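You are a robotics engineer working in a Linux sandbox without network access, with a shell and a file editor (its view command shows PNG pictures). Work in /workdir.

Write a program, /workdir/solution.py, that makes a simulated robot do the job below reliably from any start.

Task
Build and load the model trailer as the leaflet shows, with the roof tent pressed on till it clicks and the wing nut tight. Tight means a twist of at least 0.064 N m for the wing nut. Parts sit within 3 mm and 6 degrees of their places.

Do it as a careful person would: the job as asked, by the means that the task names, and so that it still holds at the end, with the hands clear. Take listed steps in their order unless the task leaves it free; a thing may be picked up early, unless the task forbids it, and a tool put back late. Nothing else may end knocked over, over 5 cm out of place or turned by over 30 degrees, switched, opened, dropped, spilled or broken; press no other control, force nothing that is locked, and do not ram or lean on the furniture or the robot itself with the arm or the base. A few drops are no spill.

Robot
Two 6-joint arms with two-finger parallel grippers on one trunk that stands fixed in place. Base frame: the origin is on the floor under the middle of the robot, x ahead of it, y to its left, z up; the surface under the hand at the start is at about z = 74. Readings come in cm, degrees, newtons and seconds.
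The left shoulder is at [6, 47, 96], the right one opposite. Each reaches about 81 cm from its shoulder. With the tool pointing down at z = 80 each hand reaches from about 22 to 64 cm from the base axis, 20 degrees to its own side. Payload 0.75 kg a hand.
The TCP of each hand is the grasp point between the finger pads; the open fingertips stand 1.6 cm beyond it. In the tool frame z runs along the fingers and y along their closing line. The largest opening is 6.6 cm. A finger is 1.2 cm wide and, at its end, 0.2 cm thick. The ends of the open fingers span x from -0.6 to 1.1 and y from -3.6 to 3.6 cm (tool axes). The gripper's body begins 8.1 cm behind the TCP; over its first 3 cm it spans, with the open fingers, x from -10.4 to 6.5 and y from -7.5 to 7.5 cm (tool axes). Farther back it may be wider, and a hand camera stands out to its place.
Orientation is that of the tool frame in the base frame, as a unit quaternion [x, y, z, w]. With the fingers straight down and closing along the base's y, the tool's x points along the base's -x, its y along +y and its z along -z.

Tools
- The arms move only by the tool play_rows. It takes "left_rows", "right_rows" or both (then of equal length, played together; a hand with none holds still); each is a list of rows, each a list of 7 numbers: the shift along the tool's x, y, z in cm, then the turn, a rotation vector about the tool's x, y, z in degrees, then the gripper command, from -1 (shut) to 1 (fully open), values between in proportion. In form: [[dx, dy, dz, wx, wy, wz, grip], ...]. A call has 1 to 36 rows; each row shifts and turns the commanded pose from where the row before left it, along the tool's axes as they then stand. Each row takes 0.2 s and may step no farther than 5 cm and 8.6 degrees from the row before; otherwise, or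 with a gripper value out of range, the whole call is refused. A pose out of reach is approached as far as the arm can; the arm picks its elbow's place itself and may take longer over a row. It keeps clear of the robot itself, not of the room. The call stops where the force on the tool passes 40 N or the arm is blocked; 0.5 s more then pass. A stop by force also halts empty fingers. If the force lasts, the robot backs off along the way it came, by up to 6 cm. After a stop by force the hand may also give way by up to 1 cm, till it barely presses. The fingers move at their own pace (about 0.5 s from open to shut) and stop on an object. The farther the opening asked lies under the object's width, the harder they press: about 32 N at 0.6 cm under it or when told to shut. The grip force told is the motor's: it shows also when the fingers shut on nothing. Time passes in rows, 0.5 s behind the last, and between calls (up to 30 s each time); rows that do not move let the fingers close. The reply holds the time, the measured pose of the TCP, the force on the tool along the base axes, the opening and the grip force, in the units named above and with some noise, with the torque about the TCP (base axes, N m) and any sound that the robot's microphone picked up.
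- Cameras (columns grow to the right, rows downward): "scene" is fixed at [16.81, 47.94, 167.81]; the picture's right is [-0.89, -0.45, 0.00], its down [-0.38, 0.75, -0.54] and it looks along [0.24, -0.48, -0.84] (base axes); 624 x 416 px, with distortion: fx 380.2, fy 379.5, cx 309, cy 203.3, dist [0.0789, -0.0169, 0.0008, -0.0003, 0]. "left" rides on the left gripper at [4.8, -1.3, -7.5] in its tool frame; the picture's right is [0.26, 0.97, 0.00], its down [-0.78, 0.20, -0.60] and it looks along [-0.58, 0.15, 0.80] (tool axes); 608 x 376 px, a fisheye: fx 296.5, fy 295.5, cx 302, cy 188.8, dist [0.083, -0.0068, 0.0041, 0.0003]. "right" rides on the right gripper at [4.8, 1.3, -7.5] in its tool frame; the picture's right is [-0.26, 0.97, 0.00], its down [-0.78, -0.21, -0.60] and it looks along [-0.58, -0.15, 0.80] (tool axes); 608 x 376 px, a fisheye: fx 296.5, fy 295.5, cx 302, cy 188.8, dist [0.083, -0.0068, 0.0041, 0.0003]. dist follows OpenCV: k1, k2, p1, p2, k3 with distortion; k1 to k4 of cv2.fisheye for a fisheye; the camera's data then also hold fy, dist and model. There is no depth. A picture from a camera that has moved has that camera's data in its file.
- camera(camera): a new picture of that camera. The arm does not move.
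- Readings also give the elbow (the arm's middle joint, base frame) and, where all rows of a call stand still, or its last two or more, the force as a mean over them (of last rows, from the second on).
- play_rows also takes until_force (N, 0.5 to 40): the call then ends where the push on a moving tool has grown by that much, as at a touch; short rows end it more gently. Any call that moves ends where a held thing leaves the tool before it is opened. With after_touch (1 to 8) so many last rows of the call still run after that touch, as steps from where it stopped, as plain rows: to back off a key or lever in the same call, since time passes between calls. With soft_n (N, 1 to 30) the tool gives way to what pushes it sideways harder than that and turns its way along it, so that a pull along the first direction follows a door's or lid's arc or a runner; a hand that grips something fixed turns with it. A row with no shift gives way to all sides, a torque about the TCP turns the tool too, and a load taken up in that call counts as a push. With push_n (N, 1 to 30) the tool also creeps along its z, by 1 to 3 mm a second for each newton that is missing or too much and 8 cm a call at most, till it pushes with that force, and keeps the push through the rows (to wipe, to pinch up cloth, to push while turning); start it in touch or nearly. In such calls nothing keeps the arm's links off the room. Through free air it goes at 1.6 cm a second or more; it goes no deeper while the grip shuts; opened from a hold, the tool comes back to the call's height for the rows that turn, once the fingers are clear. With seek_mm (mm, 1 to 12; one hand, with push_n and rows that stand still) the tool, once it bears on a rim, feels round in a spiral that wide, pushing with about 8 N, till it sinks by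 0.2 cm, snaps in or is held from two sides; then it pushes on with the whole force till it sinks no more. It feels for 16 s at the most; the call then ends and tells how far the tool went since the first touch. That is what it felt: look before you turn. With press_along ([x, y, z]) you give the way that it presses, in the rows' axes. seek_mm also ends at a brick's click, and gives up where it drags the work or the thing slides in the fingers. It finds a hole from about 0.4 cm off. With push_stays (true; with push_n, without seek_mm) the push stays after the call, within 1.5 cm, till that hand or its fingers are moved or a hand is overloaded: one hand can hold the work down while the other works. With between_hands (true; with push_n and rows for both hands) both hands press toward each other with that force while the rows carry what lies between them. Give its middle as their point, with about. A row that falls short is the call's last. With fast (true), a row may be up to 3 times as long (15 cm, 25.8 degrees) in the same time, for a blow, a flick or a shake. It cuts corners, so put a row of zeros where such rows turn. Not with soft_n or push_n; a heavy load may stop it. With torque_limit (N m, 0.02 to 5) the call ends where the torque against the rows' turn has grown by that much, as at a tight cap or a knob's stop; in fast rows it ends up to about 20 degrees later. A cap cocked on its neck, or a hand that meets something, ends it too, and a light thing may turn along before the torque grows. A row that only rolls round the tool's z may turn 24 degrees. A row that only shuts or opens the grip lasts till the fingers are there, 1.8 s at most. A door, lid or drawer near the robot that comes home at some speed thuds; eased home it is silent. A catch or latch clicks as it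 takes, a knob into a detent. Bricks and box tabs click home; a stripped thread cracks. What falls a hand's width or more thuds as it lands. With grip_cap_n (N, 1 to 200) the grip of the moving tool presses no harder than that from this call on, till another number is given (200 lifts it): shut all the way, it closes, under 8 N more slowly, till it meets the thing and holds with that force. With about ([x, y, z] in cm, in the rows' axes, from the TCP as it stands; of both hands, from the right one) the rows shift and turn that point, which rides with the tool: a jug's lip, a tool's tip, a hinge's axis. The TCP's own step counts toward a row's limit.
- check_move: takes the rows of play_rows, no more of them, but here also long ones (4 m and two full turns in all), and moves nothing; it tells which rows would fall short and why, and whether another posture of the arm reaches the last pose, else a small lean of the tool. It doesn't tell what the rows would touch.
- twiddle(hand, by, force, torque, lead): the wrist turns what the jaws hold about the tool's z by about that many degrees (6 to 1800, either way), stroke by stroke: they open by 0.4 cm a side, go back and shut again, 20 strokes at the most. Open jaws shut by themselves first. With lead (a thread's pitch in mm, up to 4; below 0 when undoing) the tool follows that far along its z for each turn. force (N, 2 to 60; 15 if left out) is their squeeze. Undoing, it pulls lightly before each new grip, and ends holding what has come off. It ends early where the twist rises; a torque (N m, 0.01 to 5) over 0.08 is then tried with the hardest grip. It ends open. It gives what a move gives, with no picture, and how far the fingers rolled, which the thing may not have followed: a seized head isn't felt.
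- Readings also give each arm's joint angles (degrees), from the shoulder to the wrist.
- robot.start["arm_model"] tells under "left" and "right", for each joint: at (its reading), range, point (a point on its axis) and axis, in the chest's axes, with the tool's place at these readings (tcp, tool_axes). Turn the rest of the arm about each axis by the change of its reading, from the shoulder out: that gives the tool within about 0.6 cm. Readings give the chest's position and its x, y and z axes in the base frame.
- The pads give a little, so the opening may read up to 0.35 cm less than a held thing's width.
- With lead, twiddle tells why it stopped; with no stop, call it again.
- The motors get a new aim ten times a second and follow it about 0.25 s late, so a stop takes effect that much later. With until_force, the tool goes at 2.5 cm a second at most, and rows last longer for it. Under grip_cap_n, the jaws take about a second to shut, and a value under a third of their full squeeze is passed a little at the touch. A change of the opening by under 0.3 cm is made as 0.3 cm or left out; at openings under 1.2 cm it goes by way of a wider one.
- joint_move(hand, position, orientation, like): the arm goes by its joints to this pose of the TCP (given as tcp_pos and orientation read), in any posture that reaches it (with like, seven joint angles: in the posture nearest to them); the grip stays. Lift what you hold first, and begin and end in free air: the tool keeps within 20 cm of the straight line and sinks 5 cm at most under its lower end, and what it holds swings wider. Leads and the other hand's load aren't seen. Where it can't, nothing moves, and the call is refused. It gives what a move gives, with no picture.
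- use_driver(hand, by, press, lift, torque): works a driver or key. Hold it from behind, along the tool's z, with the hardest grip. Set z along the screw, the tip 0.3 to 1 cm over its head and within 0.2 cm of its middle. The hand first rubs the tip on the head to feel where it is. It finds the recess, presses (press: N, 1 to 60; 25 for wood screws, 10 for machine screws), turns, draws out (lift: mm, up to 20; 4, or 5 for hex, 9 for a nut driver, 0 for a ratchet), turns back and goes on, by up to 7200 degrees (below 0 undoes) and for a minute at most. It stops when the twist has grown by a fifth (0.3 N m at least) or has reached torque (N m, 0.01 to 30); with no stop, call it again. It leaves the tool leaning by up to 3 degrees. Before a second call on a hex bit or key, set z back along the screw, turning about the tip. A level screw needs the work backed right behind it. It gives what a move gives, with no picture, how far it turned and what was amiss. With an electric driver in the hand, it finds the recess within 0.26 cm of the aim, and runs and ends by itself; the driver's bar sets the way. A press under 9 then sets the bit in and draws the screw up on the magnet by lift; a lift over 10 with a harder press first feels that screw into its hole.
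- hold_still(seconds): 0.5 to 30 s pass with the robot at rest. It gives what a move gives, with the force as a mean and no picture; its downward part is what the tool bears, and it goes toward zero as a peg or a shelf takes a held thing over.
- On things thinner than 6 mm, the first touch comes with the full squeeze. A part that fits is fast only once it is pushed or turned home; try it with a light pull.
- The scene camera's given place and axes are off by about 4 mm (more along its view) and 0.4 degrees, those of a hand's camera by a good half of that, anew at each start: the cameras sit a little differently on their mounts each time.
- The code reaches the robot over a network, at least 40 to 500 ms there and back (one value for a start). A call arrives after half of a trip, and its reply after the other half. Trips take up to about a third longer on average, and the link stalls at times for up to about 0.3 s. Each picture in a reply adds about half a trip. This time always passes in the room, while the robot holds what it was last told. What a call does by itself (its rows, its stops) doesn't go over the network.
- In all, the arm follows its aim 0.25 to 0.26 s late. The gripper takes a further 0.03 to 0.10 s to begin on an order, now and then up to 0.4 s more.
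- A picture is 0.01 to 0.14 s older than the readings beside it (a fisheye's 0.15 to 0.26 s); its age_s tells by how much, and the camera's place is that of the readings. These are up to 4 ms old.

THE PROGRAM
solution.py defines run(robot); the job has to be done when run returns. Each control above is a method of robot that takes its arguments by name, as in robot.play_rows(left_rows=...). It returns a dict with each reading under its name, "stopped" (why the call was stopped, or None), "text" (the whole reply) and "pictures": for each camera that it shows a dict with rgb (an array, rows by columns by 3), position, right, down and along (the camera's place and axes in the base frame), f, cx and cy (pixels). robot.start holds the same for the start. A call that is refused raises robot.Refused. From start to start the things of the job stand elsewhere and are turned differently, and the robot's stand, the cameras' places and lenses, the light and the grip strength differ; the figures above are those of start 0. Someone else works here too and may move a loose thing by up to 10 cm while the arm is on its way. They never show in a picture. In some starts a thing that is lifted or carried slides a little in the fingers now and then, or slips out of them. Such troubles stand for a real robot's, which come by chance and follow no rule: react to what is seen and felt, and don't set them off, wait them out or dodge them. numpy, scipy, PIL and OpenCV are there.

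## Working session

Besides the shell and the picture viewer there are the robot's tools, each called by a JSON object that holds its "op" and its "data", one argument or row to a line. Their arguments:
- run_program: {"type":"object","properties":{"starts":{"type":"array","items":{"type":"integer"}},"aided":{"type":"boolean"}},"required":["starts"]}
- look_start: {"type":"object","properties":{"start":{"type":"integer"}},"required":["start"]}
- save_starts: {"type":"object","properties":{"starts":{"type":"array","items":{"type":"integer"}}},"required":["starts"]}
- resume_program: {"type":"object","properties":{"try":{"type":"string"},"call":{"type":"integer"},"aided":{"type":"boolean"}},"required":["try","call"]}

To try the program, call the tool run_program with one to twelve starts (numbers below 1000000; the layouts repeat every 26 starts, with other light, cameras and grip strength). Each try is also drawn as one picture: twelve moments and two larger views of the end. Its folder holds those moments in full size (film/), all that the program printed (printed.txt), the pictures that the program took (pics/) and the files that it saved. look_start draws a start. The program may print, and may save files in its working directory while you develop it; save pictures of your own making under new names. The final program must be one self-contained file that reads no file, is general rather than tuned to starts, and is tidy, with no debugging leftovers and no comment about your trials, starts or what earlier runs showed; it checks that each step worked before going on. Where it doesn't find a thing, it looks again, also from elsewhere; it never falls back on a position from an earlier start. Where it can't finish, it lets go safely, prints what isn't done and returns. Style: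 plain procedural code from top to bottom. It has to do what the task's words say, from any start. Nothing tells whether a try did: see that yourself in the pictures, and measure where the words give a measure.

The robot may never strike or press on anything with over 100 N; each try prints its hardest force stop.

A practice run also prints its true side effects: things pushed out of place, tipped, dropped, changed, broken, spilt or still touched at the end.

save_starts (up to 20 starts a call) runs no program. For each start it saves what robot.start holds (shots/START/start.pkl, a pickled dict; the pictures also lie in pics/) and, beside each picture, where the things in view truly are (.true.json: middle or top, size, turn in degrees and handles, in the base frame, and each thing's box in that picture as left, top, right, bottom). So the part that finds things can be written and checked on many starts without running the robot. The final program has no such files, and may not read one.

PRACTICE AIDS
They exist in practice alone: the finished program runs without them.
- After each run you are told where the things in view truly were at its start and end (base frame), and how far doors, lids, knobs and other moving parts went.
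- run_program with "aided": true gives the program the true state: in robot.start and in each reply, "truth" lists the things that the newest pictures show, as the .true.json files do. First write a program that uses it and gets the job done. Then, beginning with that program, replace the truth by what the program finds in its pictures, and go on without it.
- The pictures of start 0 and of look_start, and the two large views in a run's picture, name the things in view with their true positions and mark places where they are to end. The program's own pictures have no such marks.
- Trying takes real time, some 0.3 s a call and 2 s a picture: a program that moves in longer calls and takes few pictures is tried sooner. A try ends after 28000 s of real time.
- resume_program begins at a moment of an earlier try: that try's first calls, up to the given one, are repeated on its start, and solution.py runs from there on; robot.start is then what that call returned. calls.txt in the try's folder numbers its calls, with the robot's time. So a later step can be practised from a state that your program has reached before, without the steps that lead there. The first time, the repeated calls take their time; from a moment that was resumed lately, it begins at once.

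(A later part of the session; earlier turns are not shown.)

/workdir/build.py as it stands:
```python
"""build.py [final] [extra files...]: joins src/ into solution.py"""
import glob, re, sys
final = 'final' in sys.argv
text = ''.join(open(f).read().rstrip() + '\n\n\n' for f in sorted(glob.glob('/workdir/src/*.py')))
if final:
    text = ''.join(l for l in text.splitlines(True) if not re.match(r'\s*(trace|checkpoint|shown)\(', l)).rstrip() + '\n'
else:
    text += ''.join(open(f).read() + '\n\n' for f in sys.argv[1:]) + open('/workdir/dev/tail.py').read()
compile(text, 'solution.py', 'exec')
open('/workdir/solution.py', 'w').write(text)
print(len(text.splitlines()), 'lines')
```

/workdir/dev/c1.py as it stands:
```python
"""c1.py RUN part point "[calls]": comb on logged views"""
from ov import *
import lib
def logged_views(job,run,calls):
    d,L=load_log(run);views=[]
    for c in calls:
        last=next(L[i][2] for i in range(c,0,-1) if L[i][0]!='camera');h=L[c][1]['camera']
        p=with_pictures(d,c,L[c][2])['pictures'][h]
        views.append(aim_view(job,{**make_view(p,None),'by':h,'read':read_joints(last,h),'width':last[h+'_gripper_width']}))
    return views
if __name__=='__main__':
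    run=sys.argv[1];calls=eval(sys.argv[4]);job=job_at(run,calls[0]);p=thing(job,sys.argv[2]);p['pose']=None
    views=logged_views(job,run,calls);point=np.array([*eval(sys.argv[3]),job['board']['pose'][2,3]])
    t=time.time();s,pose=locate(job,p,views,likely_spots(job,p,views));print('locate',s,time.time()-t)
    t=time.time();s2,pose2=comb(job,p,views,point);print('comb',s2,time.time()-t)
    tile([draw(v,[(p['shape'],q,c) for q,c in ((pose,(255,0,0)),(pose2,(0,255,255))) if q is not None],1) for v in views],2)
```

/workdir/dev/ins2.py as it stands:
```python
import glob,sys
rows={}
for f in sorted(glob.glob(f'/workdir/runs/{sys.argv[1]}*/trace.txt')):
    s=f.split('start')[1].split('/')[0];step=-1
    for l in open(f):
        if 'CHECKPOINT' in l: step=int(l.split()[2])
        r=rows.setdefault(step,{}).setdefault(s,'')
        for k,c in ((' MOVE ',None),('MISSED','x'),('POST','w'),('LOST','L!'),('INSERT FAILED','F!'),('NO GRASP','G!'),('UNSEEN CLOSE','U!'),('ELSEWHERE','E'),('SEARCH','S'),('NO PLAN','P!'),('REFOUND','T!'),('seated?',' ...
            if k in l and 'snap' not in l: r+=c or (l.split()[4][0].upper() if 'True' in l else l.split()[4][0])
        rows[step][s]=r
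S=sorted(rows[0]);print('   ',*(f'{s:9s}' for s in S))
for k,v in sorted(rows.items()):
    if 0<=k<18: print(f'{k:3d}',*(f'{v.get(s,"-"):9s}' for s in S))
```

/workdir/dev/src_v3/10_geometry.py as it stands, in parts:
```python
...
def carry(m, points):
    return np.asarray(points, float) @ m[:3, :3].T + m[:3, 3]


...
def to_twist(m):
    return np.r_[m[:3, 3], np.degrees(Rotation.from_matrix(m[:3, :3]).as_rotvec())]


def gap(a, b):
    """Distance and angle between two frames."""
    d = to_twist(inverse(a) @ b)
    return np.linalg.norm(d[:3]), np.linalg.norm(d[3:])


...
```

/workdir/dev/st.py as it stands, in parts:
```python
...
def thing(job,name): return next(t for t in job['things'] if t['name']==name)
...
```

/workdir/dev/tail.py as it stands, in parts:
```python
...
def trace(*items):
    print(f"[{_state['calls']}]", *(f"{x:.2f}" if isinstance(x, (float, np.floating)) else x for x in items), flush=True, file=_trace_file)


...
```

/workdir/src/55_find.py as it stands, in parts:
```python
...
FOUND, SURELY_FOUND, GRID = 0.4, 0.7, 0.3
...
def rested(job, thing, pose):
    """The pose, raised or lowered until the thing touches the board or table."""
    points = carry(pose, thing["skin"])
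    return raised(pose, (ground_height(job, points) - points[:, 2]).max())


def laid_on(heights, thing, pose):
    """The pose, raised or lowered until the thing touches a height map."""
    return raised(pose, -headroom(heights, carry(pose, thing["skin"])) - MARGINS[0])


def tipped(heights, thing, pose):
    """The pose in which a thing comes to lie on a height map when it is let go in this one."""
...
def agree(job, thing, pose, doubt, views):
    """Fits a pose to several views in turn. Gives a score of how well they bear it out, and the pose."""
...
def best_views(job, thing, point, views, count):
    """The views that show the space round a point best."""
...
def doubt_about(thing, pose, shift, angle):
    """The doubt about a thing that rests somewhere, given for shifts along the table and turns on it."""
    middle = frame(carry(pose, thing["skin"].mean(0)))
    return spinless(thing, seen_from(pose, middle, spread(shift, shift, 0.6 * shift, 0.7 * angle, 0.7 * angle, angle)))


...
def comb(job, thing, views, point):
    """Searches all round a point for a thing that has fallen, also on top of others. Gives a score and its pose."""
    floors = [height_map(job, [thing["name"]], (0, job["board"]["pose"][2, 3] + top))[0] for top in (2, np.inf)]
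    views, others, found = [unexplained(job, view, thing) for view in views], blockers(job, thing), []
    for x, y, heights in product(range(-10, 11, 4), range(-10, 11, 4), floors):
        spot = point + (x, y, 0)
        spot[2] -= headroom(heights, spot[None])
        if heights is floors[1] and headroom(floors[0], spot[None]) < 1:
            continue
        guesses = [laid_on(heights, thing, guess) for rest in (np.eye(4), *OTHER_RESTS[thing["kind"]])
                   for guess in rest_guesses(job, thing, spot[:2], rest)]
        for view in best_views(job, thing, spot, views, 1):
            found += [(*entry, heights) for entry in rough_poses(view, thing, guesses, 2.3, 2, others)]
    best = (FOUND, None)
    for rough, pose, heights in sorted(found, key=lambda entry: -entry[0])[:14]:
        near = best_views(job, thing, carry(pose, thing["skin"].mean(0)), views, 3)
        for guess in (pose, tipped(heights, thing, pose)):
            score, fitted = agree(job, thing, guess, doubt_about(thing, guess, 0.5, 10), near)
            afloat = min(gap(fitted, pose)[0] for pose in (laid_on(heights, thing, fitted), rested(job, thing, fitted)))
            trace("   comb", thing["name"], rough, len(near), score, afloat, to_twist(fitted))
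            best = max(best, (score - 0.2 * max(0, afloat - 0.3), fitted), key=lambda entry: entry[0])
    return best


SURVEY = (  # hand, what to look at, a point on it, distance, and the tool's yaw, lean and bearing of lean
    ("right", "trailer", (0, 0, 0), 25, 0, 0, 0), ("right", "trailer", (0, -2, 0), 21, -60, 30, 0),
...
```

```bash
cd /workdir; python3 - <<'EOF'
p='src/55_find.py'
s=open(p).read()
old=s[s.index('''    best = (FOUND, None)
    for rough, pose, heights in'''):s.index('SURVEY = (')]
new='''    for count, shift, angle in ((16, 0.5, 6), (6, 0.3, 4), (3, 0.2, 3)):
        found = sorted(found, key=lambda entry: -entry[0])[:count]
        for _, pose, heights in [found.pop() for _ in found[:]] if count > 6 else found[:]:
            near, pose = best_views(job, thing, carry(pose, thing["skin"].mean(0)), views, 3), tipped(heights, thing, pose)
            score, pose = agree(job, thing, pose, doubt_about(thing, pose, shift, angle), near)
            afloat = min(gap(pose, other)[0] for other in (laid_on(heights, thing, pose), rested(job, thing, pose)))
            trace("   comb", thing["name"], count, len(near), score, afloat, to_twist(pose))
            found.append((score - 0.2 * max(0, afloat - 0.3), pose, heights))
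    return max([(FOUND, None), *(entry[:2] for entry in found)], key=lambda entry: entry[0])


'''
s=s.replace(old,new)
open(p,'w').write(s)
EOF
cd dev; time python3 c1.py 023_start110 "hoop 2" "(56,-22)" "[978,980,982]" | grep -v try
```

```text
locate 0.4717029325231753 8.176358938217163
   comb hoop 2 16 3 0.28 0.08 [ 48.58 -21.11  75.5   14.28  -9.34 -67.91]
   comb hoop 2 16 1 0.31 0.02 [ 47.15 -23.79  75.59  -2.89   2.23 -72.36]
   comb hoop 2 16 3 0.11 0.03 [ 51.27 -29.87  76.19  -3.99   8.18 -46.92]
   comb hoop 2 16 3 0.21 0.00 [ 43.32 -32.66  77.56  67.93  89.17  71.9 ]
   comb hoop 2 16 3 0.14 0.12 [ 52.24 -30.59  75.62  -1.68  -0.86 -60.56]
   comb hoop 2 16 3 0.23 0.52 [ 43.17 -32.09  76.76  62.58  82.54  77.23]
   comb hoop 2 16 2 0.33 0.06 [ 68.2  -17.07  75.29  73.3   -3.23   2.9 ]
   comb hoop 2 16 2 0.29 0.11 [  62.05  -32.66   76.76   19.19 -114.7  -123.27]
   comb hoop 2 16 3 0.51 0.10 [ 54.47 -22.07  75.77  69.71 -60.55 -50.22]
   comb hoop 2 16 3 0.52 0.08 [ 54.45 -22.1   75.71  69.8  -59.97 -51.05]
   comb hoop 2 16 3 0.32 0.29 [ 67.09 -14.2   80.13 104.42  -5.43  -7.22]
   comb hoop 2 16 3 0.35 0.23 [ 59.85 -24.34  76.29   3.4   -4.42  18.28]
   comb hoop 2 16 3 0.54 0.07 [ 53.65 -20.89  75.8   79.99   8.44  19.05]
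   comb hoop 2 16 3 0.37 0.20 [ 59.91 -24.44  76.3    2.78  -4.85  18.12]
   comb hoop 2 16 1 0.10 0.12 [ 43.8  -21.7   75.11  -5.62  -2.29 -31.67]
   comb hoop 2 16 3 0.39 0.17 [ 56.96 -25.28  76.16   4.01  -7.12  18.97]
   comb hoop 2 6 3 0.58 0.38 [ 53.15 -21.11  75.62  80.6   10.33  16.79]
   comb hoop 2 6 3 0.51 0.00 [ 54.44 -22.13  75.6   69.85 -58.37 -53.01]
   comb hoop 2 6 3 0.51 0.01 [ 54.45 -22.13  75.6   69.94 -58.3  -53.06]
   comb hoop 2 6 3 0.39 0.00 [ 56.9  -25.2   76.3    4.46  -6.7   18.91]
   comb hoop 2 6 3 0.27 0.11 [ 59.48 -23.29  76.23  17.09  -3.01  19.05]
   comb hoop 2 6 3 0.28 0.00 [ 59.58 -23.09  76.33  18.13  -2.91  19.03]
   comb hoop 2 3 3 0.70 0.34 [ 52.88 -21.21  75.58  76.09  11.85  14.04]
   comb hoop 2 3 3 0.56 0.23 [ 53.4  -21.01  75.68  81.01   9.36  18.09]
   comb hoop 2 3 3 0.51 0.01 [ 54.45 -22.14  75.56  69.59 -57.87 -53.49]
comb 0.6949050996608199 34.09004521369934
real	0m46.678s
user	0m53.961s
sys	0m1.083s
```

```bash
cd /workdir; python3 - <<'EOF'
p='src/55_find.py'
s=open(p).read()
old=s[s.index('''    for count, shift, angle in ((16, 0.5, 6)'''):s.index('''            near, pose = best_views(job, thing, carry(pose''')]
new='''    found = [(0, *entry[1:]) for entry in sorted(found, key=lambda entry: -entry[0])]
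    for count, shift, angle in ((16, 0.5, 6), (6, 0.3, 4), (3, 0.2, 3), (2, 0.2, 3)):
        for _, pose, heights in sorted(found, key=lambda entry: -entry[0])[:count]:
'''
s=s.replace(old,new)
open(p,'w').write(s)
EOF
cd dev; time python3 c1.py 023_start110 "hoop 2" "(56,-22)" "[978,980,982]" | grep -v try | tail -6; cd ..; python3 build.py; python3 -m pyflakes solution.py 2>&1 | head
```

```text
   comb hoop 2 3 3 0.70 0.34 [ 52.88 -21.21  75.58  76.09  11.85  14.04]
   comb hoop 2 3 3 0.56 0.23 [ 53.4  -21.01  75.68  81.01   9.36  18.09]
   comb hoop 2 3 3 0.51 0.01 [ 54.45 -22.14  75.56  69.59 -57.87 -53.49]
   comb hoop 2 2 3 0.74 0.00 [ 52.86 -21.29  76.3   90.18  13.3   13.43]
   comb hoop 2 2 3 0.70 0.34 [ 52.88 -21.21  75.58  76.09  11.85  14.04]
comb 0.7409135801627337 37.03264236450195
2612 lines
python3.13: No module named pyflakes
real	0m51.302s
user	0m53.622s
sys	0m2.911s
```

{"op": "run_program", "data": {
  "starts": [116,117,118,119,120,121,122,123,124,125,126,127]
}}

```text
start 116: the program ran to its end; ended at 1311 s after 677 calls; force stops 0; side effects: none; picture: runs/024_start116/film.png
truly, at the start (base frame, cm): model water tank middle [57.0, 35.2, 76.8], turned -90.0 degrees; model cool box middle [66.8, 30.3, 75.7], turned 173.0 degrees; model tool chest middle [57.0, 20.4, 76.4], turned -90.0 degrees; model gas bottle middle [49.0, 23.2, 77.1], turned -90.0 degrees; model fuel can middle [26.4, 36.2, 74.8], turned 125.0 degrees; model mudguard middle [31.5, 29.9, 75.6], turned 179.0 degrees; long side panel middle [33.5, 9.2, 77.0], turned -90.0 degrees; short end panel middle [38.0, -29.3, 77.0], turned -90.0 degrees; rack hoop middle [47.8, -27.3, 79.8], turned -90.0 degrees; model fuel can middle [35.5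, 22.8, 77.1], turned 95.0 degrees; model mudguard middle [34.6, 40.8, 75.6], turned 81.0 degrees; long side panel middle [33.5, -11.8, 77.0], turned -90.0 degrees; short end panel middle [33.0, -29.3, 77.0], turned -90.0 degrees; rack hoop middle [43.0, -27.3, 79.8], turned -90.0 degrees; roof rack middle [56.5, -30.8, 77.6], turned -90.0 degrees; trailer spare wheel middle [40.5, 22.7, 76.1], turned -90.0 degrees
truly, at the end (base frame, cm): model water tank middle [46.3, -4.0, 83.0], turned 90.0 degrees; model cool box middle [46.3, -9.5, 82.8], turned 90.0 degrees; model tool chest middle [46.3, -15.2, 82.6], turned -90.0 degrees; model gas bottle middle [46.1, 5.5, 82.7], turned -14.0 degrees; model fuel can middle [43.5, 3.1, 82.7], turned -89.0 degrees; model mudguard middle [54.2, -10.5, 80.4], turned 90.0 degrees; long side panel middle [40.7, -9.5, 81.9], turned -90.0 degrees; short end panel middle [40.0, -29.0, 76.0], turned -90.0 degrees; rack hoop middle [47.8, -27.3, 79.8], turned -90.0 degrees; model fuel can middle [48.8, 3.2, 82.7], turned 90.0 degrees; model mudguard middle [38.2, -10.6, 80.4], turned -89.0 degrees; long side panel middle [51.9, -9.5, 81.9], turned -90.0 degrees; short end panel middle [33.0, -29.3, 77.0], turned -90.0 degrees; rack hoop middle [43.5, -27.3, 79.8], turned -90.0 degrees; roof rack middle [56.5, -30.8, 77.6], turned -90.0 degrees; trailer spare wheel middle [40.5, 22.7, 76.1], turned -90.0 degrees
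began 12:39:53
Not done: end, end, hoop, hoop, rack, wheel, tent, nut
ended 13:15:00 calls 677 real 2108 in robot 1612 cpu 197

start 117: the program ran to its end; ended at 2191 s after 1110 calls; force stops 0; side effects: none; picture: runs/024_start117/film.png
truly, at the start (base frame, cm): model water tank middle [57.0, 35.2, 76.8], turned -90.0 degrees; model cool box middle [66.7, 28.3, 75.7], turned -151.0 degrees; model tool chest middle [57.0, 20.4, 76.4], turned -90.0 degrees; model gas bottle middle [44.6, 40.6, 76.2], turned -83.0 degrees; model fuel can middle [49.0, 35.7, 77.1], turned -90.0 degrees; model mudguard middle [39.8, 41.8, 75.6], turned 82.0 degrees; long side panel middle [33.5, 9.2, 77.0], turned -90.0 degrees; short end panel middle [38.0, -29.3, 77.0], turned -90.0 degrees; rack hoop middle [47.8, -27.3, 79.8], turned -90.0 degrees; model fuel can middle [49.0, 28.9, 77.1], turned -90.0 degrees; model mudguard middle [29.4, 36.2, 75.6], turned -79.0 degrees; long side panel middle [33.5, -11.8, 77.0], turned -90.0 degrees; short end panel middle [33.0, -29.3, 77.0], turned -90.0 degrees; rack hoop middle [43.0, -27.3, 79.8], turned -90.0 degrees; roof rack middle [56.5, -30.8, 77.6], turned -90.0 degrees; trailer spare wheel middle [40.5, 22.7, 76.1], turned -90.0 degrees
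truly, at the end (base frame, cm): model water tank middle [46.3, -3.8, 83.0], turned 91.0 degrees; model cool box middle [46.4, -9.3, 82.8], turned 90.0 degrees; model tool chest middle [46.4, -14.9, 82.6], turned -90.0 degrees; model gas bottle middle [46.4, 5.5, 82.7], turned 111.0 degrees; model fuel can middle [43.7, 3.4, 82.7], turned 90.0 degrees; model mudguard middle [38.3, -10.3, 80.4], turned -90.0 degrees; long side panel middle [40.8, -9.4, 81.9], turned -90.0 degrees; short end panel middle [46.4, 0.0, 81.9], turned -179.0 degrees; rack hoop middle [46.4, 0.0, 84.7], turned 0.0 degrees; model fuel can middle [49.1, 3.3, 82.7], turned -90.0 degrees; short end panel middle [46.3, -18.8, 81.9], turned 180.0 degrees; rack hoop middle [46.3, -18.8, 84.7], turned 180.0 degrees; roof rack middle [46.3, -9.4, 90.3], turned -90.0 degrees; trailer spare wheel middle [46.2, -14.6, 90.1], turned 150.0 degrees; wing nut middle [46.3, -14.6, 92.1], turned -116.0 degrees; model roof tent middle [46.4, -5.8, 90.1], turned -90.0 degrees
began 12:40:35
The trailer is built: the tent clicked and the wing nut is tight.
ended 13:39:13 calls 1110 real 3518 in robot 3021 cpu 228

start 118: the program ran to its end; ended at 2319 s after 1161 calls; force stops 0; side effects: none; picture: runs/024_start118/film.png
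truly, at the start (base frame, cm): model water tank middle [57.0, 30.2, 76.8], turned -90.0 degrees; model cool box middle [64.6, 25.5, 76.3], turned 123.0 degrees; model tool chest middle [57.0, 15.4, 76.4], turned -90.0 degrees; model gas bottle middle [49.0, 18.2, 77.1], turned -90.0 degrees; model fuel can middle [29.6, 36.0, 76.7], turned 89.0 degrees; model mudguard middle [41.5, 27.7, 76.0], turned -90.0 degrees; long side panel middle [33.5, 4.2, 77.0], turned -90.0 degrees; short end panel middle [38.0, -34.3, 77.0], turned -90.0 degrees; rack hoop middle [47.8, -32.3, 79.8], turned -90.0 degrees; model fuel can middle [48.8, 36.8, 76.2], turned 178.0 degrees; model mudguard middle [34.5, 27.7, 76.0], turned -90.0 degrees; long side panel middle [33.5, -16.8, 77.0], turned -90.0 degrees; short end panel middle [33.0, -34.3, 77.0], turned -90.0 degrees; rack hoop middle [43.0, -32.3, 79.8], turned -90.0 degrees; roof rack middle [56.5, -35.8, 77.6], turned -90.0 degrees; trailer spare wheel middle [40.5, 17.7, 76.1], turned -90.0 degrees
truly, at the end (base frame, cm): model water tank middle [46.2, -8.6, 83.0], turned -89.0 degrees; model cool box middle [46.3, -14.2, 82.8], turned 91.0 degrees; model tool chest middle [46.5, -19.7, 82.6], turned -89.0 degrees; model gas bottle middle [46.1, 0.8, 82.7], turned -179.0 degrees; model fuel can middle [43.5, -1.5, 82.7], turned -89.0 degrees; long side panel middle [40.7, -14.3, 81.9], turned -89.0 degrees; short end panel middle [46.2, -4.8, 81.9], turned 1.0 degrees; rack hoop middle [46.2, -4.8, 84.7], turned -179.0 degrees; model fuel can middle [48.8, -1.4, 82.7], turned -88.0 degrees; model mudguard middle [38.3, -15.4, 80.4], turned 91.0 degrees; long side panel middle [51.9, -14.2, 81.9], turned 91.0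 degrees; short end panel middle [46.5, -23.6, 81.9], turned -180.0 degrees; rack hoop middle [46.4, -23.6, 84.7], turned 1.0 degrees; roof rack middle [46.3, -14.3, 90.2], turned -90.0 degrees; trailer spare wheel middle [46.3, -19.5, 90.1], turned 89.0 degrees; wing nut middle [46.3, -19.5, 92.1], turned 169.0 degrees
began 12:39:01
The trailer is built: the tent clicked and the wing nut is tight.
ended 13:45:00 calls 1161 real 3959 in robot 3439 cpu 249

start 119: the program ran to its end; ended at 2612 s after 1418 calls; force stops 0; side effects: none; picture: runs/024_start119/film.png
truly, at the start (base frame, cm): model water tank middle [74.7, 34.2, 76.4], turned -9.0 degrees; model cool box middle [67.0, 27.7, 76.6], turned -90.0 degrees; model tool chest middle [67.0, 20.4, 76.4], turned -90.0 degrees; model gas bottle middle [59.0, 23.2, 77.1], turned -90.0 degrees; model fuel can middle [59.2, 42.1, 76.2], turned 127.0 degrees; model mudguard middle [51.5, 32.7, 76.0], turned -90.0 degrees; long side panel middle [43.5, 9.2, 77.0], turned -90.0 degrees; short end panel middle [48.0, -29.3, 77.0], turned -90.0 degrees; rack hoop middle [57.8, -27.3, 79.8], turned -90.0 degrees; model fuel can middle [45.0, 24.6, 77.1], turned 80.0 degrees; model mudguard middle [43.6, 34.4, 76.0], turned -81.0 degrees; long side panel middle [43.5, -11.8, 77.0], turned -90.0 degrees; short end panel middle [43.0, -29.3, 77.0], turned -90.0 degrees; rack hoop middle [53.0, -27.3, 79.8], turned -90.0 degrees; roof rack middle [66.5, -30.8, 77.6], turned -90.0 degrees; trailer spare wheel middle [50.5, 22.7, 76.1], turned -90.0 degrees
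truly, at the end (base frame, cm): model water tank middle [53.8, -4.5, 83.0], turned -87.0 degrees; model cool box middle [54.1, -10.1, 82.8], turned -87.0 degrees; model tool chest middle [54.5, -15.7, 82.6], turned 93.0 degrees; model gas bottle middle [53.3, 4.8, 82.7], turned -87.0 degrees; model fuel can middle [50.7, 2.4, 82.7], turned 94.0 degrees; model mudguard middle [62.1, -10.6, 80.4], turned -87.0 degrees; long side panel middle [48.6, -10.4, 81.9], turned -86.0 degrees; short end panel middle [53.6, -0.7, 81.9], turned -177.0 degrees; rack hoop middle [54.7, -19.5, 84.7], turned -176.0 degrees; model fuel can middle [56.1, 2.6, 82.7], turned -87.0 degrees; model mudguard middle [46.3, -11.7, 80.4], turned -87.0 degrees; long side panel middle [59.7, -9.8, 81.9], turned -86.0 degrees; short end panel middle [54.7, -19.5, 81.9], turned 3.0 degrees; rack hoop middle [53.6, -0.7, 84.7], turned -177.0 degrees; roof rack middle [44.1, 3.3, 81.7], turned -83.0 degrees; trailer spare wheel middle [44.6, -1.9, 81.5], turned 86.0 degrees
began 12:38:57
Not done: wheel, tent, nut
ended 13:47:40 calls 1418 real 4122 in robot 3623 cpu 288

start 120: the program ran to its end; ended at 2644 s after 1682 calls; force stops 1, the hardest at 40 N; side effects: none; picture: runs/024_start120/film.png
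truly, at the start (base frame, cm): model water tank middle [71.3, 20.8, 75.9], turned -179.0 degrees; model cool box middle [68.6, 29.8, 76.4], turned -119.0 degrees; model tool chest middle [62.0, 15.4, 76.4], turned -90.0 degrees; model gas bottle middle [54.0, 18.2, 77.1], turned -90.0 degrees; model fuel can middle [54.0, 30.7, 77.1], turned -90.0 degrees; model mudguard middle [47.7, 35.5, 75.6], turned -51.0 degrees; long side panel middle [38.5, 4.2, 77.0], turned -90.0 degrees; short end panel middle [43.0, -34.3, 77.0], turned -90.0 degrees; rack hoop middle [52.8, -32.3, 79.8], turned -90.0 degrees; model fuel can middle [54.0, 23.9, 77.1], turned -90.0 degrees; model mudguard middle [39.5, 27.7, 76.0], turned -90.0 degrees; long side panel middle [38.5, -16.8, 77.0], turned -90.0 degrees; short end panel middle [38.0, -34.3, 77.0], turned -90.0 degrees; rack hoop middle [48.0, -32.3, 79.8], turned -90.0 degrees; roof rack middle [61.5, -35.8, 77.6], turned -90.0 degrees; trailer spare wheel middle [32.9, 27.3, 75.8], turned 21.0 degrees
truly, at the end (base frame, cm): model water tank middle [51.3, -8.7, 83.0], turned -89.0 degrees; model cool box middle [51.4, -14.2, 82.8], turned -90.0 degrees; model tool chest middle [51.4, -19.8, 82.6], turned -90.0 degrees; model gas bottle middle [51.3, 0.8, 82.7], turned -99.0 degrees; model fuel can middle [48.5, -1.5, 82.7], turned 91.0 degrees; model mudguard middle [43.4, -15.2, 80.4], turned -89.0 degrees; long side panel middle [45.7, -14.3, 81.9], turned -89.0 degrees; short end panel middle [51.3, -4.8, 81.9], turned -180.0 degrees; rack hoop middle [51.3, -4.8, 84.7], turned -180.0 degrees; model fuel can middle [54.0, -1.6, 82.7], turned -90.0 degrees; long side panel middle [56.9, -14.2, 81.9], turned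 -89.0 degrees; short end panel middle [51.4, -23.7, 81.9], turned 0.0 degrees; rack hoop middle [51.4, -23.6, 84.7], turned 0.0 degrees; roof rack middle [51.4, -14.2, 90.2], turned -90.0 degrees; trailer spare wheel middle [51.4, -19.4, 90.1], turned -163.0 degrees; wing nut middle [51.4, -19.4, 92.1], turned 168.0 degrees
began 12:39:53
The trailer is built: the tent clicked and the wing nut is tight.
ended 13:56:11 calls 1682 real 4578 in robot 4013 cpu 268

start 121: the program ran to its end; ended at 1884 s after 945 calls; force stops 0; side effects: none; picture: runs/024_start121/film.png
truly, at the start (base frame, cm): model water tank middle [57.0, 35.2, 76.8], turned -90.0 degrees; model cool box middle [57.0, 27.7, 76.6], turned -90.0 degrees; model tool chest middle [57.0, 20.4, 76.4], turned -90.0 degrees; model gas bottle middle [49.1, 36.7, 77.1], turned 173.0 degrees; model fuel can middle [41.1, 35.5, 77.1], turned -180.0 degrees; model mudguard middle [46.6, 41.7, 75.1], turned -175.0 degrees; long side panel middle [33.5, 9.2, 77.0], turned -90.0 degrees; short end panel middle [38.0, -29.3, 77.0], turned -90.0 degrees; rack hoop middle [47.8, -27.3, 79.8], turned -90.0 degrees; model fuel can middle [49.0, 28.9, 77.1], turned -90.0 degrees; model mudguard middle [28.4, 36.9, 75.5], turned -96.0 degrees; long side panel middle [33.5, -11.8, 77.0], turned -90.0 degrees; short end panel middle [33.0, -29.3, 77.0], turned -90.0 degrees; rack hoop middle [43.0, -27.3, 79.8], turned -90.0 degrees; roof rack middle [56.5, -30.8, 77.6], turned -90.0 degrees; trailer spare wheel middle [40.5, 22.7, 76.1], turned -90.0 degrees
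truly, at the end (base frame, cm): model water tank middle [46.2, -3.9, 83.0], turned 90.0 degrees; model cool box middle [46.2, -9.4, 82.8], turned 90.0 degrees; model tool chest middle [46.3, -14.9, 82.6], turned -90.0 degrees; model gas bottle middle [46.2, 5.5, 82.7], turned -110.0 degrees; model fuel can middle [43.5, 3.3, 82.7], turned -90.0 degrees; long side panel middle [40.6, -9.5, 81.9], turned -90.0 degrees; short end panel middle [46.2, 0.0, 81.9], turned -180.0 degrees; rack hoop middle [46.2, 0.0, 84.7], turned -180.0 degrees; model fuel can middle [48.9, 3.3, 82.7], turned -90.0 degrees; model mudguard middle [38.2, -10.4, 80.4], turned 90.0 degrees; short end panel middle [46.3, -18.8, 81.9], turned -180.0 degrees; rack hoop middle [46.2, -18.8, 84.7], turned -180.0 degrees; roof rack middle [46.2, -9.4, 90.2], turned -90.0 degrees; trailer spare wheel middle [46.3, -14.6, 90.1], turned 150.0 degrees; wing nut middle [46.2, -14.6, 92.1], turned 0.0 degrees; model roof tent middle [46.2, -5.8, 90.1], turned 90.0 degrees
began 12:39:02
The trailer is built: the tent clicked and the wing nut is tight.
ended 13:32:50 calls 945 real 3227 in robot 2717 cpu 217

start 122: the program ran to its end; ended at 2408 s after 1239 calls; force stops 0; side effects: none; picture: runs/024_start122/film.png
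truly, at the start (base frame, cm): model water tank middle [62.0, 25.2, 76.8], turned -90.0 degrees; model cool box middle [71.8, 20.8, 75.7], turned 151.0 degrees; model tool chest middle [62.0, 10.4, 76.4], turned -90.0 degrees; model gas bottle middle [45.6, 32.0, 76.2], turned -44.0 degrees; model fuel can middle [51.6, 29.1, 77.1], turned 42.0 degrees; model mudguard middle [46.5, 22.7, 76.0], turned -90.0 degrees; long side panel middle [38.5, -0.8, 77.0], turned -90.0 degrees; short end panel middle [43.0, -39.3, 77.0], turned -90.0 degrees; rack hoop middle [52.8, -37.3, 79.8], turned -90.0 degrees; model fuel can middle [54.0, 18.9, 77.1], turned -90.0 degrees; model mudguard middle [36.7, 21.7, 75.6], turned 156.0 degrees; long side panel middle [38.5, -21.8, 77.0], turned -90.0 degrees; short end panel middle [38.0, -39.3, 77.0], turned -90.0 degrees; rack hoop middle [48.0, -37.3, 79.8], turned -90.0 degrees; roof rack middle [61.5, -40.8, 77.6], turned -90.0 degrees; trailer spare wheel middle [45.5, 12.7, 76.1], turned -90.0 degrees
truly, at the end (base frame, cm): model water tank middle [51.5, -13.4, 83.0], turned 91.0 degrees; model cool box middle [51.7, -19.0, 82.8], turned 92.0 degrees; model tool chest middle [51.9, -24.7, 82.6], turned 92.0 degrees; model gas bottle middle [51.1, -4.0, 82.7], turned 139.0 degrees; model fuel can middle [48.6, -6.4, 82.7], turned -88.0 degrees; model mudguard middle [59.6, -19.7, 80.4], turned -88.0 degrees; long side panel middle [46.0, -19.2, 81.9], turned -88.0 degrees; short end panel middle [51.4, -9.6, 81.9], turned 2.0 degrees; rack hoop middle [51.3, -9.6, 84.7], turned 2.0 degrees; model fuel can middle [53.9, -6.2, 82.7], turned -88.0 degrees; model mudguard middle [43.6, -20.3, 80.4], turned -88.0 degrees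; long side panel middle [57.2, -18.9, 81.9], turned -88.0 degrees; short end panel middle [51.9, -28.4, 81.9], turned 2.0 degrees; rack hoop middle [51.9, -28.4, 84.7], turned 2.0 degrees; roof rack middle [51.7, -18.9, 90.2], turned -88.0 degrees; trailer spare wheel middle [51.8, -24.1, 90.1], turned 93.0 degrees
began 12:39:00
The trailer is built: the tent clicked and the wing nut is tight.
ended 13:44:47 calls 1239 real 3948 in robot 3471 cpu 222

start 123: the program ran to its end; ended at 1959 s after 1156 calls; force stops 0; side effects: none; picture: runs/024_start123/film.png
truly, at the start (base frame, cm): model water tank middle [57.0, 25.2, 76.8], turned -90.0 degrees; model cool box middle [66.7, 19.8, 75.7], turned 134.0 degrees; model tool chest middle [57.0, 10.4, 76.4], turned -90.0 degrees; model gas bottle middle [49.0, 13.2, 77.1], turned -90.0 degrees; model fuel can middle [39.6, 31.3, 76.2], turned -174.0 degrees; model mudguard middle [49.3, 31.2, 75.6], turned 71.0 degrees; long side panel middle [33.5, -0.8, 77.0], turned -90.0 degrees; short end panel middle [38.0, -39.3, 77.0], turned -90.0 degrees; rack hoop middle [47.8, -37.3, 79.8], turned -90.0 degrees; model fuel can middle [42.0, 26.2, 77.1], turned 83.0 degrees; model mudguard middle [34.1, 27.7, 75.6], turned 96.0 degrees; long side panel middle [33.5, -21.8, 77.0], turned -90.0 degrees; short end panel middle [33.0, -39.3, 77.0], turned -90.0 degrees; rack hoop middle [43.0, -37.3, 79.8], turned -90.0 degrees; roof rack middle [56.5, -40.8, 77.6], turned -90.0 degrees; trailer spare wheel middle [40.5, 12.7, 76.1], turned -90.0 degrees
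truly, at the end (base frame, cm): model water tank middle [50.4, -11.8, 83.0], turned 91.0 degrees; model cool box middle [50.4, -17.3, 82.8], turned 90.0 degrees; model tool chest middle [50.6, -22.9, 82.6], turned 91.0 degrees; model gas bottle middle [50.2, -2.4, 82.7], turned -177.0 degrees; model fuel can middle [47.6, -4.7, 82.7], turned -88.0 degrees; long side panel middle [44.9, -17.4, 81.9], turned -89.0 degrees; short end panel middle [50.4, -7.9, 81.9], turned 1.0 degrees; rack hoop middle [50.4, -8.0, 84.7], turned -179.0 degrees; model fuel can middle [53.1, -4.6, 82.7], turned -90.0 degrees; model mudguard middle [42.5, -18.4, 80.4], turned 91.0 degrees; long side panel middle [56.1, -17.3, 81.9], turned 91.0 degrees; short end panel middle [50.6, -26.7, 81.9], turned -180.0 degrees; rack hoop middle [50.5, -26.8, 84.7], turned 1.0 degrees; roof rack middle [50.5, -17.4, 90.2], turned -90.0 degrees; trailer spare wheel middle [50.5, -22.6, 90.1], turned 135.0 degrees; wing nut middle [50.5, -22.6, 92.1], turned -14.0 degrees
began 12:39:51
The trailer is built: the tent clicked and the wing nut is tight.
ended 13:37:58 calls 1156 real 3487 in robot 2970 cpu 226

start 124: the program ran to its end; ended at 477 s after 203 calls; force stops 0; side effects: none; picture: runs/024_start124/film.png
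truly, at the start (base frame, cm): model water tank middle [69.8, 34.7, 76.5], turned -87.0 degrees; model cool box middle [69.4, 21.6, 76.2], turned -173.0 degrees; model tool chest middle [62.0, 20.4, 76.4], turned -90.0 degrees; model gas bottle middle [54.0, 23.2, 77.1], turned -90.0 degrees; model fuel can middle [51.1, 36.5, 77.1], turned 118.0 degrees; model mudguard middle [46.5, 32.7, 76.0], turned -90.0 degrees; long side panel middle [38.5, 9.2, 77.0], turned -90.0 degrees; short end panel middle [43.0, -29.3, 77.0], turned -90.0 degrees; rack hoop middle [52.8, -27.3, 79.8], turned -90.0 degrees; model fuel can middle [54.0, 28.9, 77.1], turned -90.0 degrees; model mudguard middle [37.4, 38.6, 75.6], turned -142.0 degrees; long side panel middle [38.5, -11.8, 77.0], turned -90.0 degrees; short end panel middle [38.0, -29.3, 77.0], turned -90.0 degrees; rack hoop middle [48.0, -27.3, 79.8], turned -90.0 degrees; roof rack middle [61.5, -30.8, 77.6], turned -90.0 degrees; trailer spare wheel middle [45.5, 22.7, 76.1], turned -90.0 degrees
truly, at the end (base frame, cm): model water tank middle [49.9, -4.0, 83.0], turned -89.0 degrees; model cool box middle [73.9, 19.1, 75.7], turned 177.0 degrees; model tool chest middle [62.0, 20.4, 76.4], turned -90.0 degrees; model gas bottle middle [54.0, 23.3, 77.1], turned -85.0 degrees; model fuel can middle [51.1, 36.5, 77.1], turned 118.0 degrees; model mudguard middle [57.9, -10.5, 80.4], turned 90.0 degrees; long side panel middle [38.5, 9.2, 77.0], turned -90.0 degrees; short end panel middle [43.0, -29.3, 77.0], turned -90.0 degrees; rack hoop middle [52.8, -27.3, 79.8], turned -90.0 degrees; model fuel can middle [54.0, 28.9, 77.1], turned -90.0 degrees; model mudguard middle [41.9, -10.5, 80.4], turned 90.0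 degrees; long side panel middle [38.5, -11.8, 77.0], turned -90.0 degrees; short end panel middle [38.0, -29.3, 77.0], turned -90.0 degrees; rack hoop middle [48.0, -27.3, 79.8], turned -90.0 degrees; roof rack middle [61.5, -30.8, 77.6], turned -90.0 degrees; trailer spare wheel middle [45.5, 22.7, 76.1], turned -90.0 degrees
began 12:39:53
Not done: cooler, chest, can, can, bottle, side, side, end, end, hoop, hoop, rack, wheel, tent, nut
ended 12:56:29 calls 203 real 995 in robot 549 cpu 155

start 125: the program ran to its end; ended at 1761 s after 1014 calls; force stops 0; side effects: none; picture: runs/024_start125/film.png
truly, at the start (base frame, cm): model water tank middle [57.0, 35.2, 76.8], turned -90.0 degrees; model cool box middle [64.9, 24.8, 76.2], turned 86.0 degrees; model tool chest middle [64.3, 16.2, 76.0], turned -6.0 degrees; model gas bottle middle [34.9, 28.4, 77.1], turned 146.0 degrees; model fuel can middle [48.1, 42.9, 74.8], turned -141.0 degrees; model mudguard middle [41.5, 32.7, 76.0], turned -90.0 degrees; long side panel middle [33.5, 9.2, 77.0], turned -90.0 degrees; short end panel middle [38.0, -29.3, 77.0], turned -90.0 degrees; rack hoop middle [47.8, -27.3, 79.8], turned -90.0 degrees; model fuel can middle [40.4, 41.7, 76.2], turned -32.0 degrees; model mudguard middle [31.5, 39.4, 75.6], turned 147.0 degrees; long side panel middle [33.5, -11.8, 77.0], turned -90.0 degrees; short end panel middle [33.0, -29.3, 77.0], turned -90.0 degrees; rack hoop middle [43.0, -27.3, 79.8], turned -90.0 degrees; roof rack middle [56.5, -30.8, 77.6], turned -90.0 degrees; trailer spare wheel middle [40.5, 22.7, 76.1], turned -90.0 degrees
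truly, at the end (base frame, cm): model water tank middle [46.2, -3.6, 83.0], turned 90.0 degrees; model cool box middle [46.2, -9.3, 82.8], turned -90.0 degrees; model tool chest middle [46.3, -14.7, 82.6], turned -89.0 degrees; model gas bottle middle [46.1, 5.7, 82.7], turned -109.0 degrees; model fuel can middle [48.8, 3.5, 82.7], turned 90.0 degrees; model mudguard middle [54.2, -10.1, 80.4], turned 91.0 degrees; long side panel middle [40.7, -9.3, 81.9], turned -89.0 degrees; short end panel middle [46.1, 0.2, 81.9], turned -180.0 degrees; rack hoop middle [46.2, 0.2, 84.7], turned -180.0 degrees; model fuel can middle [43.5, 3.5, 82.7], turned 91.0 degrees; model mudguard middle [38.2, -10.2, 80.4], turned -89.0 degrees; long side panel middle [51.8, -9.2, 81.9], turned -89.0 degrees; short end panel middle [46.3, -18.6, 81.9], turned -180.0 degrees; rack hoop middle [46.3, -18.6, 84.7], turned -180.0 degrees; roof rack middle [46.2, -9.2, 90.2], turned -90.0 degrees; trailer spare wheel middle [46.2, -14.5, 90.1], turned 149.0 degrees
began 12:40:33
The trailer is built: the tent clicked and the wing nut is tight.
ended 13:31:22 calls 1014 real 3049 in robot 2536 cpu 227

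start 126: the program ran to its end; ended at 1814 s after 1064 calls; force stops 0; side effects: none; picture: runs/024_start126/film.png
truly, at the start (base frame, cm): model water tank middle [57.0, 35.2, 76.8], turned -90.0 degrees; model cool box middle [66.8, 26.4, 75.7], turned -7.0 degrees; model tool chest middle [57.0, 20.4, 76.4], turned -90.0 degrees; model gas bottle middle [49.0, 23.2, 77.1], turned -90.0 degrees; model fuel can middle [30.7, 40.9, 76.7], turned 67.0 degrees; model mudguard middle [46.5, 39.6, 75.6], turned -23.0 degrees; long side panel middle [33.5, 9.2, 77.0], turned -90.0 degrees; short end panel middle [38.0, -29.3, 77.0], turned -90.0 degrees; rack hoop middle [47.8, -27.3, 79.8], turned -90.0 degrees; model fuel can middle [49.0, 28.9, 77.1], turned -90.0 degrees; model mudguard middle [28.4, 27.2, 75.6], turned 99.0 degrees; long side panel middle [33.5, -11.8, 77.0], turned -90.0 degrees; short end panel middle [33.0, -29.3, 77.0], turned -90.0 degrees; rack hoop middle [43.0, -27.3, 79.8], turned -90.0 degrees; roof rack middle [56.5, -30.8, 77.6], turned -90.0 degrees; trailer spare wheel middle [40.5, 22.7, 76.1], turned -90.0 degrees
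truly, at the end (base frame, cm): model water tank middle [46.5, -3.8, 83.0], turned 90.0 degrees; model cool box middle [46.6, -9.4, 82.8], turned 90.0 degrees; model tool chest middle [46.6, -14.9, 82.6], turned -90.0 degrees; model gas bottle middle [46.4, 5.5, 82.7], turned -30.0 degrees; model fuel can middle [43.8, 3.3, 82.7], turned -90.0 degrees; model mudguard middle [38.5, -10.4, 80.4], turned 90.0 degrees; long side panel middle [41.0, -9.4, 81.9], turned -90.0 degrees; short end panel middle [46.5, 0.0, 81.9], turned -179.0 degrees; rack hoop middle [46.5, 0.1, 84.7], turned 0.0 degrees; model fuel can middle [49.3, 3.3, 82.7], turned -90.0 degrees; model mudguard middle [54.6, -10.3, 80.4], turned 90.0 degrees; long side panel middle [52.2, -9.4, 81.9], turned 90.0 degrees; short end panel middle [46.6, -18.8, 81.9], turned -180.0 degrees; rack hoop middle [46.6, -18.7, 84.7], turned -180.0 degrees; roof rack middle [46.6, -9.3, 90.2], turned -90.0 degrees; trailer spare wheel middle [46.5, -14.5, 90.1], turned 90.0 degrees
began 12:40:23
The trailer is built: the tent clicked and the wing nut is tight.
ended 13:31:47 calls 1064 real 3084 in robot 2592 cpu 217

start 127: the program ran to its end; ended at 1947 s after 1100 calls; force stops 0; side effects: none; picture: runs/024_start127/film.png
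truly, at the start (base frame, cm): model water tank middle [69.3, 24.6, 76.6], turned 138.0 degrees; model cool box middle [70.4, 15.7, 76.2], turned 72.0 degrees; model tool chest middle [62.0, 10.4, 76.4], turned -90.0 degrees; model gas bottle middle [47.1, 32.0, 76.2], turned 84.0 degrees; model fuel can middle [52.2, 28.6, 77.1], turned -49.0 degrees; model mudguard middle [46.5, 22.7, 76.0], turned -90.0 degrees; long side panel middle [38.5, -0.8, 77.0], turned -90.0 degrees; short end panel middle [43.0, -39.3, 77.0], turned -90.0 degrees; rack hoop middle [52.8, -37.3, 79.8], turned -90.0 degrees; model fuel can middle [54.0, 18.9, 77.1], turned -90.0 degrees; model mudguard middle [38.1, 28.0, 75.6], turned -70.0 degrees; long side panel middle [38.5, -21.8, 77.0], turned -90.0 degrees; short end panel middle [38.0, -39.3, 77.0], turned -90.0 degrees; rack hoop middle [48.0, -37.3, 79.8], turned -90.0 degrees; roof rack middle [61.5, -40.8, 77.6], turned -90.0 degrees; trailer spare wheel middle [45.5, 12.7, 76.1], turned -90.0 degrees
truly, at the end (base frame, cm): model water tank middle [51.2, -13.5, 83.0], turned -89.0 degrees; model cool box middle [51.3, -19.1, 82.8], turned -89.0 degrees; model tool chest middle [51.4, -24.8, 82.6], turned 91.0 degrees; model gas bottle middle [51.1, -4.2, 82.7], turned -66.0 degrees; model fuel can middle [48.4, -6.5, 82.7], turned -89.0 degrees; long side panel middle [45.7, -19.2, 81.9], turned -89.0 degrees; short end panel middle [51.2, -9.7, 81.9], turned 1.0 degrees; rack hoop middle [51.2, -9.8, 84.7], turned 0.0 degrees; model fuel can middle [53.8, -6.5, 82.7], turned 90.0 degrees; model mudguard middle [43.3, -20.2, 80.4], turned -89.0 degrees; long side panel middle [56.9, -19.1, 81.9], turned -89.0 degrees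; short end panel middle [51.4, -28.6, 81.9], turned -179.0 degrees; rack hoop middle [51.4, -28.6, 84.7], turned 1.0 degrees; roof rack middle [51.3, -19.2, 90.2], turned -90.0 degrees; trailer spare wheel middle [51.3, -24.4, 90.1], turned 90.0 degrees; wing nut middle [51.3, -24.4, 92.1], turned 166.0 degrees
began 12:40:35
The trailer is built: the tent clicked and the wing nut is tight.
ended 13:35:13 calls 1100 real 3279 in robot 2773 cpu 218
```

```bash
cd /workdir; cp -r src dev/src_v4; cd dev; python3 ins2.py 024; cd ../runs; grep -h -c . 024_start*/trace.txt | tr '\n' ' '; for d in 024_start*; do echo == $d; grep -E "NO PLAN|DRAG|OUT|HANDED|ELSEWHERE|UNSEEN|GRASP FAILED|NO GRASP|LOST|SEARCH|INSERT FAILED|REFOUND|NOTE|Traceback" $d/trace.txt | grep -v "torque" | cut -c1-190 | head -30; done
```

```text
    116       117       118       119       120       121       122       123       124       125       126       127      
  0 ddlR?     ddlRxw?   ddlR?     ddlRxwxxxw? ddlRxwxxxw? ddlRxw?   ddlR?     lRxw?     ddlnL!SlRxw? ddlRxwxxxw? ddlRxwxx? ddlRSR?  
  1 L?        Lxw?      lR?       ddlRxwxx? lRxw?     lR?       lRxwx?    lR?       L?        L?        Lxwxxxwx? lR?      
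  2 Lxwx?     Lxw?      lR?       llR?      lRxw?     L?        lR?       lR?       L?        L?        L?        lR?      
  3 lRxw?     lR?       lR?       lR?       lR?       lR?       llRxw?    lR?       LSnP!     lR?       lR?       lR?      
  4 lR?       lSlR????R?? lR?       lRxw?     lR??      lR?       lSlR?     lRxw?     -         llRxw?    lRxw?     lR?      
  5 L?        L?        L??       L?        L?        L?        lR?       lRxwx?    -         Lxw?      L?        lR?      
  6 lL?       Lxw?      L?        L?        L?        L?        lR?       Lxwxx?    -         L?        L?        lRxw?    
  7 L?        L?        Lxw?      L???      LxwxxxwxxxxxxwxxF!L? Lxw?      Lxwxxxwxxxxx? L?        -         Lxw?      L?        L?       
  8 Rw?       Rwx?      Rw?       Rwx?      Rwx?      Rw?       Rw?       Rwx?      -         Rw?       Rwx?      Rw?      
  9 Rw?       Rw?       Rw?       Rwxxxw?   Rwxxxw?   Rw?       Rw?       Rwx?      -         Rw?       Rw?       Rw?      
 10 RwxxwxxxF!RSnnnnnnnn Rw?       Rwx?      dddRw?    Rw?       Rwxx?     Rw?       Rw?       -         Rw?       Rw?       Rw?      
 11 -         Rwxxxwx?  Rw?       Rwx?      Rwxx?     Rw?       Rwx?      Rw?       -         Rw?       Rwx?      Rw?      
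 12 -         Rw?       Rwxx?     Rwxx?     Rwxxxw?Rwxx? Rwx?      Rw?       Rwxxxwxx? -         Rw?       Rwx?      Rwxx??   
 13 -         Rwx?      Rwxxxwxxxxxxw? Rwx?      Rw?Rwxx?? Rw??      Rwxx??    Rwx??     -         Rwx?      Rwx?      Rw?      
 14 -         Rw?       Rwxx?     dT!dddRw? Rw?       Rwx?      Rw?       Rw?       -         Rwxxxw?   Rwx?      Rwxxxw?  
 15 -         lRxw?     lRxwxx?   lRxwxxxwxxxF!RSSSSSSSSSSSSSSnRSSSSSSSP! lRxwxxnxwx? lRxw?     lRxw?     Rxwxxxwxx? -         lR?       lRxw?     lRxwxxxw?
 16 -         R?        R?        -         R?        R?        R?        R?        -         R?        R?        R?       
 17 -         lRn?      lU!SlRn?  -         lRn?      lRn?      lRn?      lRn?      -         lRG!Rn?   lRn?      lRn???   
682 1116 1222 1427 1611 994 1202 1222 329 1071 1089 1075 == 024_start116
[577] INSERT FAILED
[595] SEARCH end 2 [ 37.38 -30.07  74.77] 0.66 [ 38.78 -30.14  76.19  77.43  73.16  67.48]
[595] DRAG end 2 [-0.94  0.34  0.  ] right
[605] DRAG end 2 [-0.5  -0.87  0.  ] right
[615] DRAG end 2 [-0.77  0.64  0.  ] right
[625] DRAG end 2 [-0.77  0.64  0.  ] right
[635] DRAG end 2 [-0.5   0.87  0.  ] right
[645] DRAG end 2 [-0.77  0.64  0.  ] right
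[655] DRAG end 2 [-0.77  0.64  0.  ] right
[665] DRAG end 2 [-0.77  0.64  0.  ] right
== 024_start117
[275] SEARCH chest 1 [56.81 20.08 74.75] 0.90 [49.93 18.91 74.65 -0.79  0.55  1.07]
== 024_start118
[1022]    UNSEEN CLOSE nut 1
[1032] SEARCH nut 1 [32.99 18.34 74.75] 0.66 [  32.68   12.97   74.78    0.37   -0.12 -134.41]
== 024_start119
[1051] REFOUND TRAILER [-0.14  1.18  0.1   1.4   0.1  10.82]
[1265] INSERT FAILED
[1282] SEARCH wheel 1 [44.4  -1.97 74.68] 0.44 [ 47.46  -1.43  77.49  71.67 -60.87 -54.01]
[1289] SEARCH wheel 1 [47.05 29.78 74.68] 0.44 [ 47.46  -1.43  77.49  71.67 -60.87 -54.01]
[1295] SEARCH wheel 1 [69.04 29.47 74.68] 0.44 [ 47.46  -1.43  77.49  71.67 -60.87 -54.01]
[1302] SEARCH wheel 1 [48.7   5.76 74.68] 0.44 [ 47.46  -1.43  77.49  71.67 -60.87 -54.01]
[1309] SEARCH wheel 1 [ 48.39 -16.24  74.68] 0.44 [ 47.46  -1.43  77.49  71.67 -60.87 -54.01]
[1315] SEARCH wheel 1 [ 50.04 -40.27  74.68] 0.44 [ 47.46  -1.43  77.49  71.67 -60.87 -54.01]
[1321] SEARCH wheel 1 [ 68.3  -22.53  74.68] 0.44 [ 47.46  -1.43  77.49  71.67 -60.87 -54.01]
[1321] DRAG wheel 1 [-2.3   1.93  0.  ] right
[1330] SEARCH wheel 1 [46.43 -1.69 74.68] 0.51 [ 46.72   6.55  78.62  63.24 -66.28 -63.41]
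[1337] SEARCH wheel 1 [47.05 29.78 74.68] 0.51 [ 46.72   6.55  78.62  63.24 -66.28 -63.41]
[1343] SEARCH wheel 1 [69.04 29.47 74.68] 0.51 [ 46.72   6.55  78.62  63.24 -66.28 -63.41]
[1350] SEARCH wheel 1 [48.7   5.76 74.68] 0.51 [ 46.72   6.55  78.62  63.24 -66.28 -63.41]
[1357] SEARCH wheel 1 [ 48.39 -16.24  74.68] 0.51 [ 46.72   6.55  78.62  63.24 -66.28 -63.41]
[1363] SEARCH wheel 1 [ 50.04 -40.27  74.68] 0.51 [ 46.72   6.55  78.62  63.24 -66.28 -63.41]
[1369] SEARCH wheel 1 [ 68.3  -22.53  74.68] 0.51 [ 46.72   6.55  78.62  63.24 -66.28 -63.41]
[1378] SEARCH wheel 1 [45.66  6.5  74.68] 0.46 [45.72 -4.53 77.49 59.51 85.23 83.  ]
[1384] SEARCH wheel 1 [47.05 29.78 74.68] 0.46 [45.72 -4.53 77.49 59.51 85.23 83.  ]
[1390] SEARCH wheel 1 [69.04 29.47 74.68] 0.46 [45.72 -4.53 77.49 59.51 85.23 83.  ]
[1397] SEARCH wheel 1 [48.7   5.76 74.68] 0.46 [45.72 -4.53 77.49 59.51 85.23 83.  ]
[1404] SEARCH wheel 1 [ 48.39 -16.24  74.68] 0.46 [45.72 -4.53 77.49 59.51 85.23 83.  ]
[1410] SEARCH wheel 1 [ 50.04 -40.27  74.68] 0.46 [45.72 -4.53 77.49 59.51 85.23 83.  ]
[1416] SEARCH wheel 1 [ 68.3  -22.53  74.68] 0.46 [45.72 -4.53 77.49 59.51 85.23 83.  ]
[1416] DRAG wheel 1 None None
[1416] NO PLAN wheel 1
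== 024_start120
[695] INSERT FAILED
[1474] NOTE play_rows ['stops so far: 1, the hardest at 40 N', 'stopped in row 6 (right hand): the force on the tool passed its limit at 40 N (the readings are from after the stop); the comm
== 024_start121
== 024_start122
[331] SEARCH chest 1 [62.3  10.28 74.82] 0.86 [52.57  7.72 74.68 -1.63 -0.01  3.42]
== 024_start123
== 024_start124
[64] NOTE play_rows ['stopped in row 19 (left hand): the held thing left the tool; the commanded pose is now the measured one']
[64]    LOST mudguard 2 0.00 2.48 [40.31 14.56 84.36]
[71] SEARCH mudguard 2 [40.04 14.68 74.73] 0.82 [ 39.87  16.19  76.44  30.     0.14 176.64]
[190] SEARCH cooler 1 [69.56 20.76 74.73] 0.86 [73.65 18.36 73.81  2.18  1.99 87.57]
[190] DRAG cooler 1 [0.17 0.98 0.  ] left
[201] DRAG cooler 1 [1.53 1.29 0.  ] None
[201] NO PLAN cooler 1
== 024_start125
[901]    GRASP FAILED 2.54 3.02 [ 0.1   0.12  0.06 -0.22  0.11 -0.25]
[902]    NO GRASP [ 0.09  0.12  0.07 -0.21  0.1  -0.25]
== 024_start126
== 024_start127
[83] SEARCH mudguard 2 [31.96  0.43 74.78] 0.82 [ 32.36  -5.71  73.91  -0.44  -0.46 -89.84]
```

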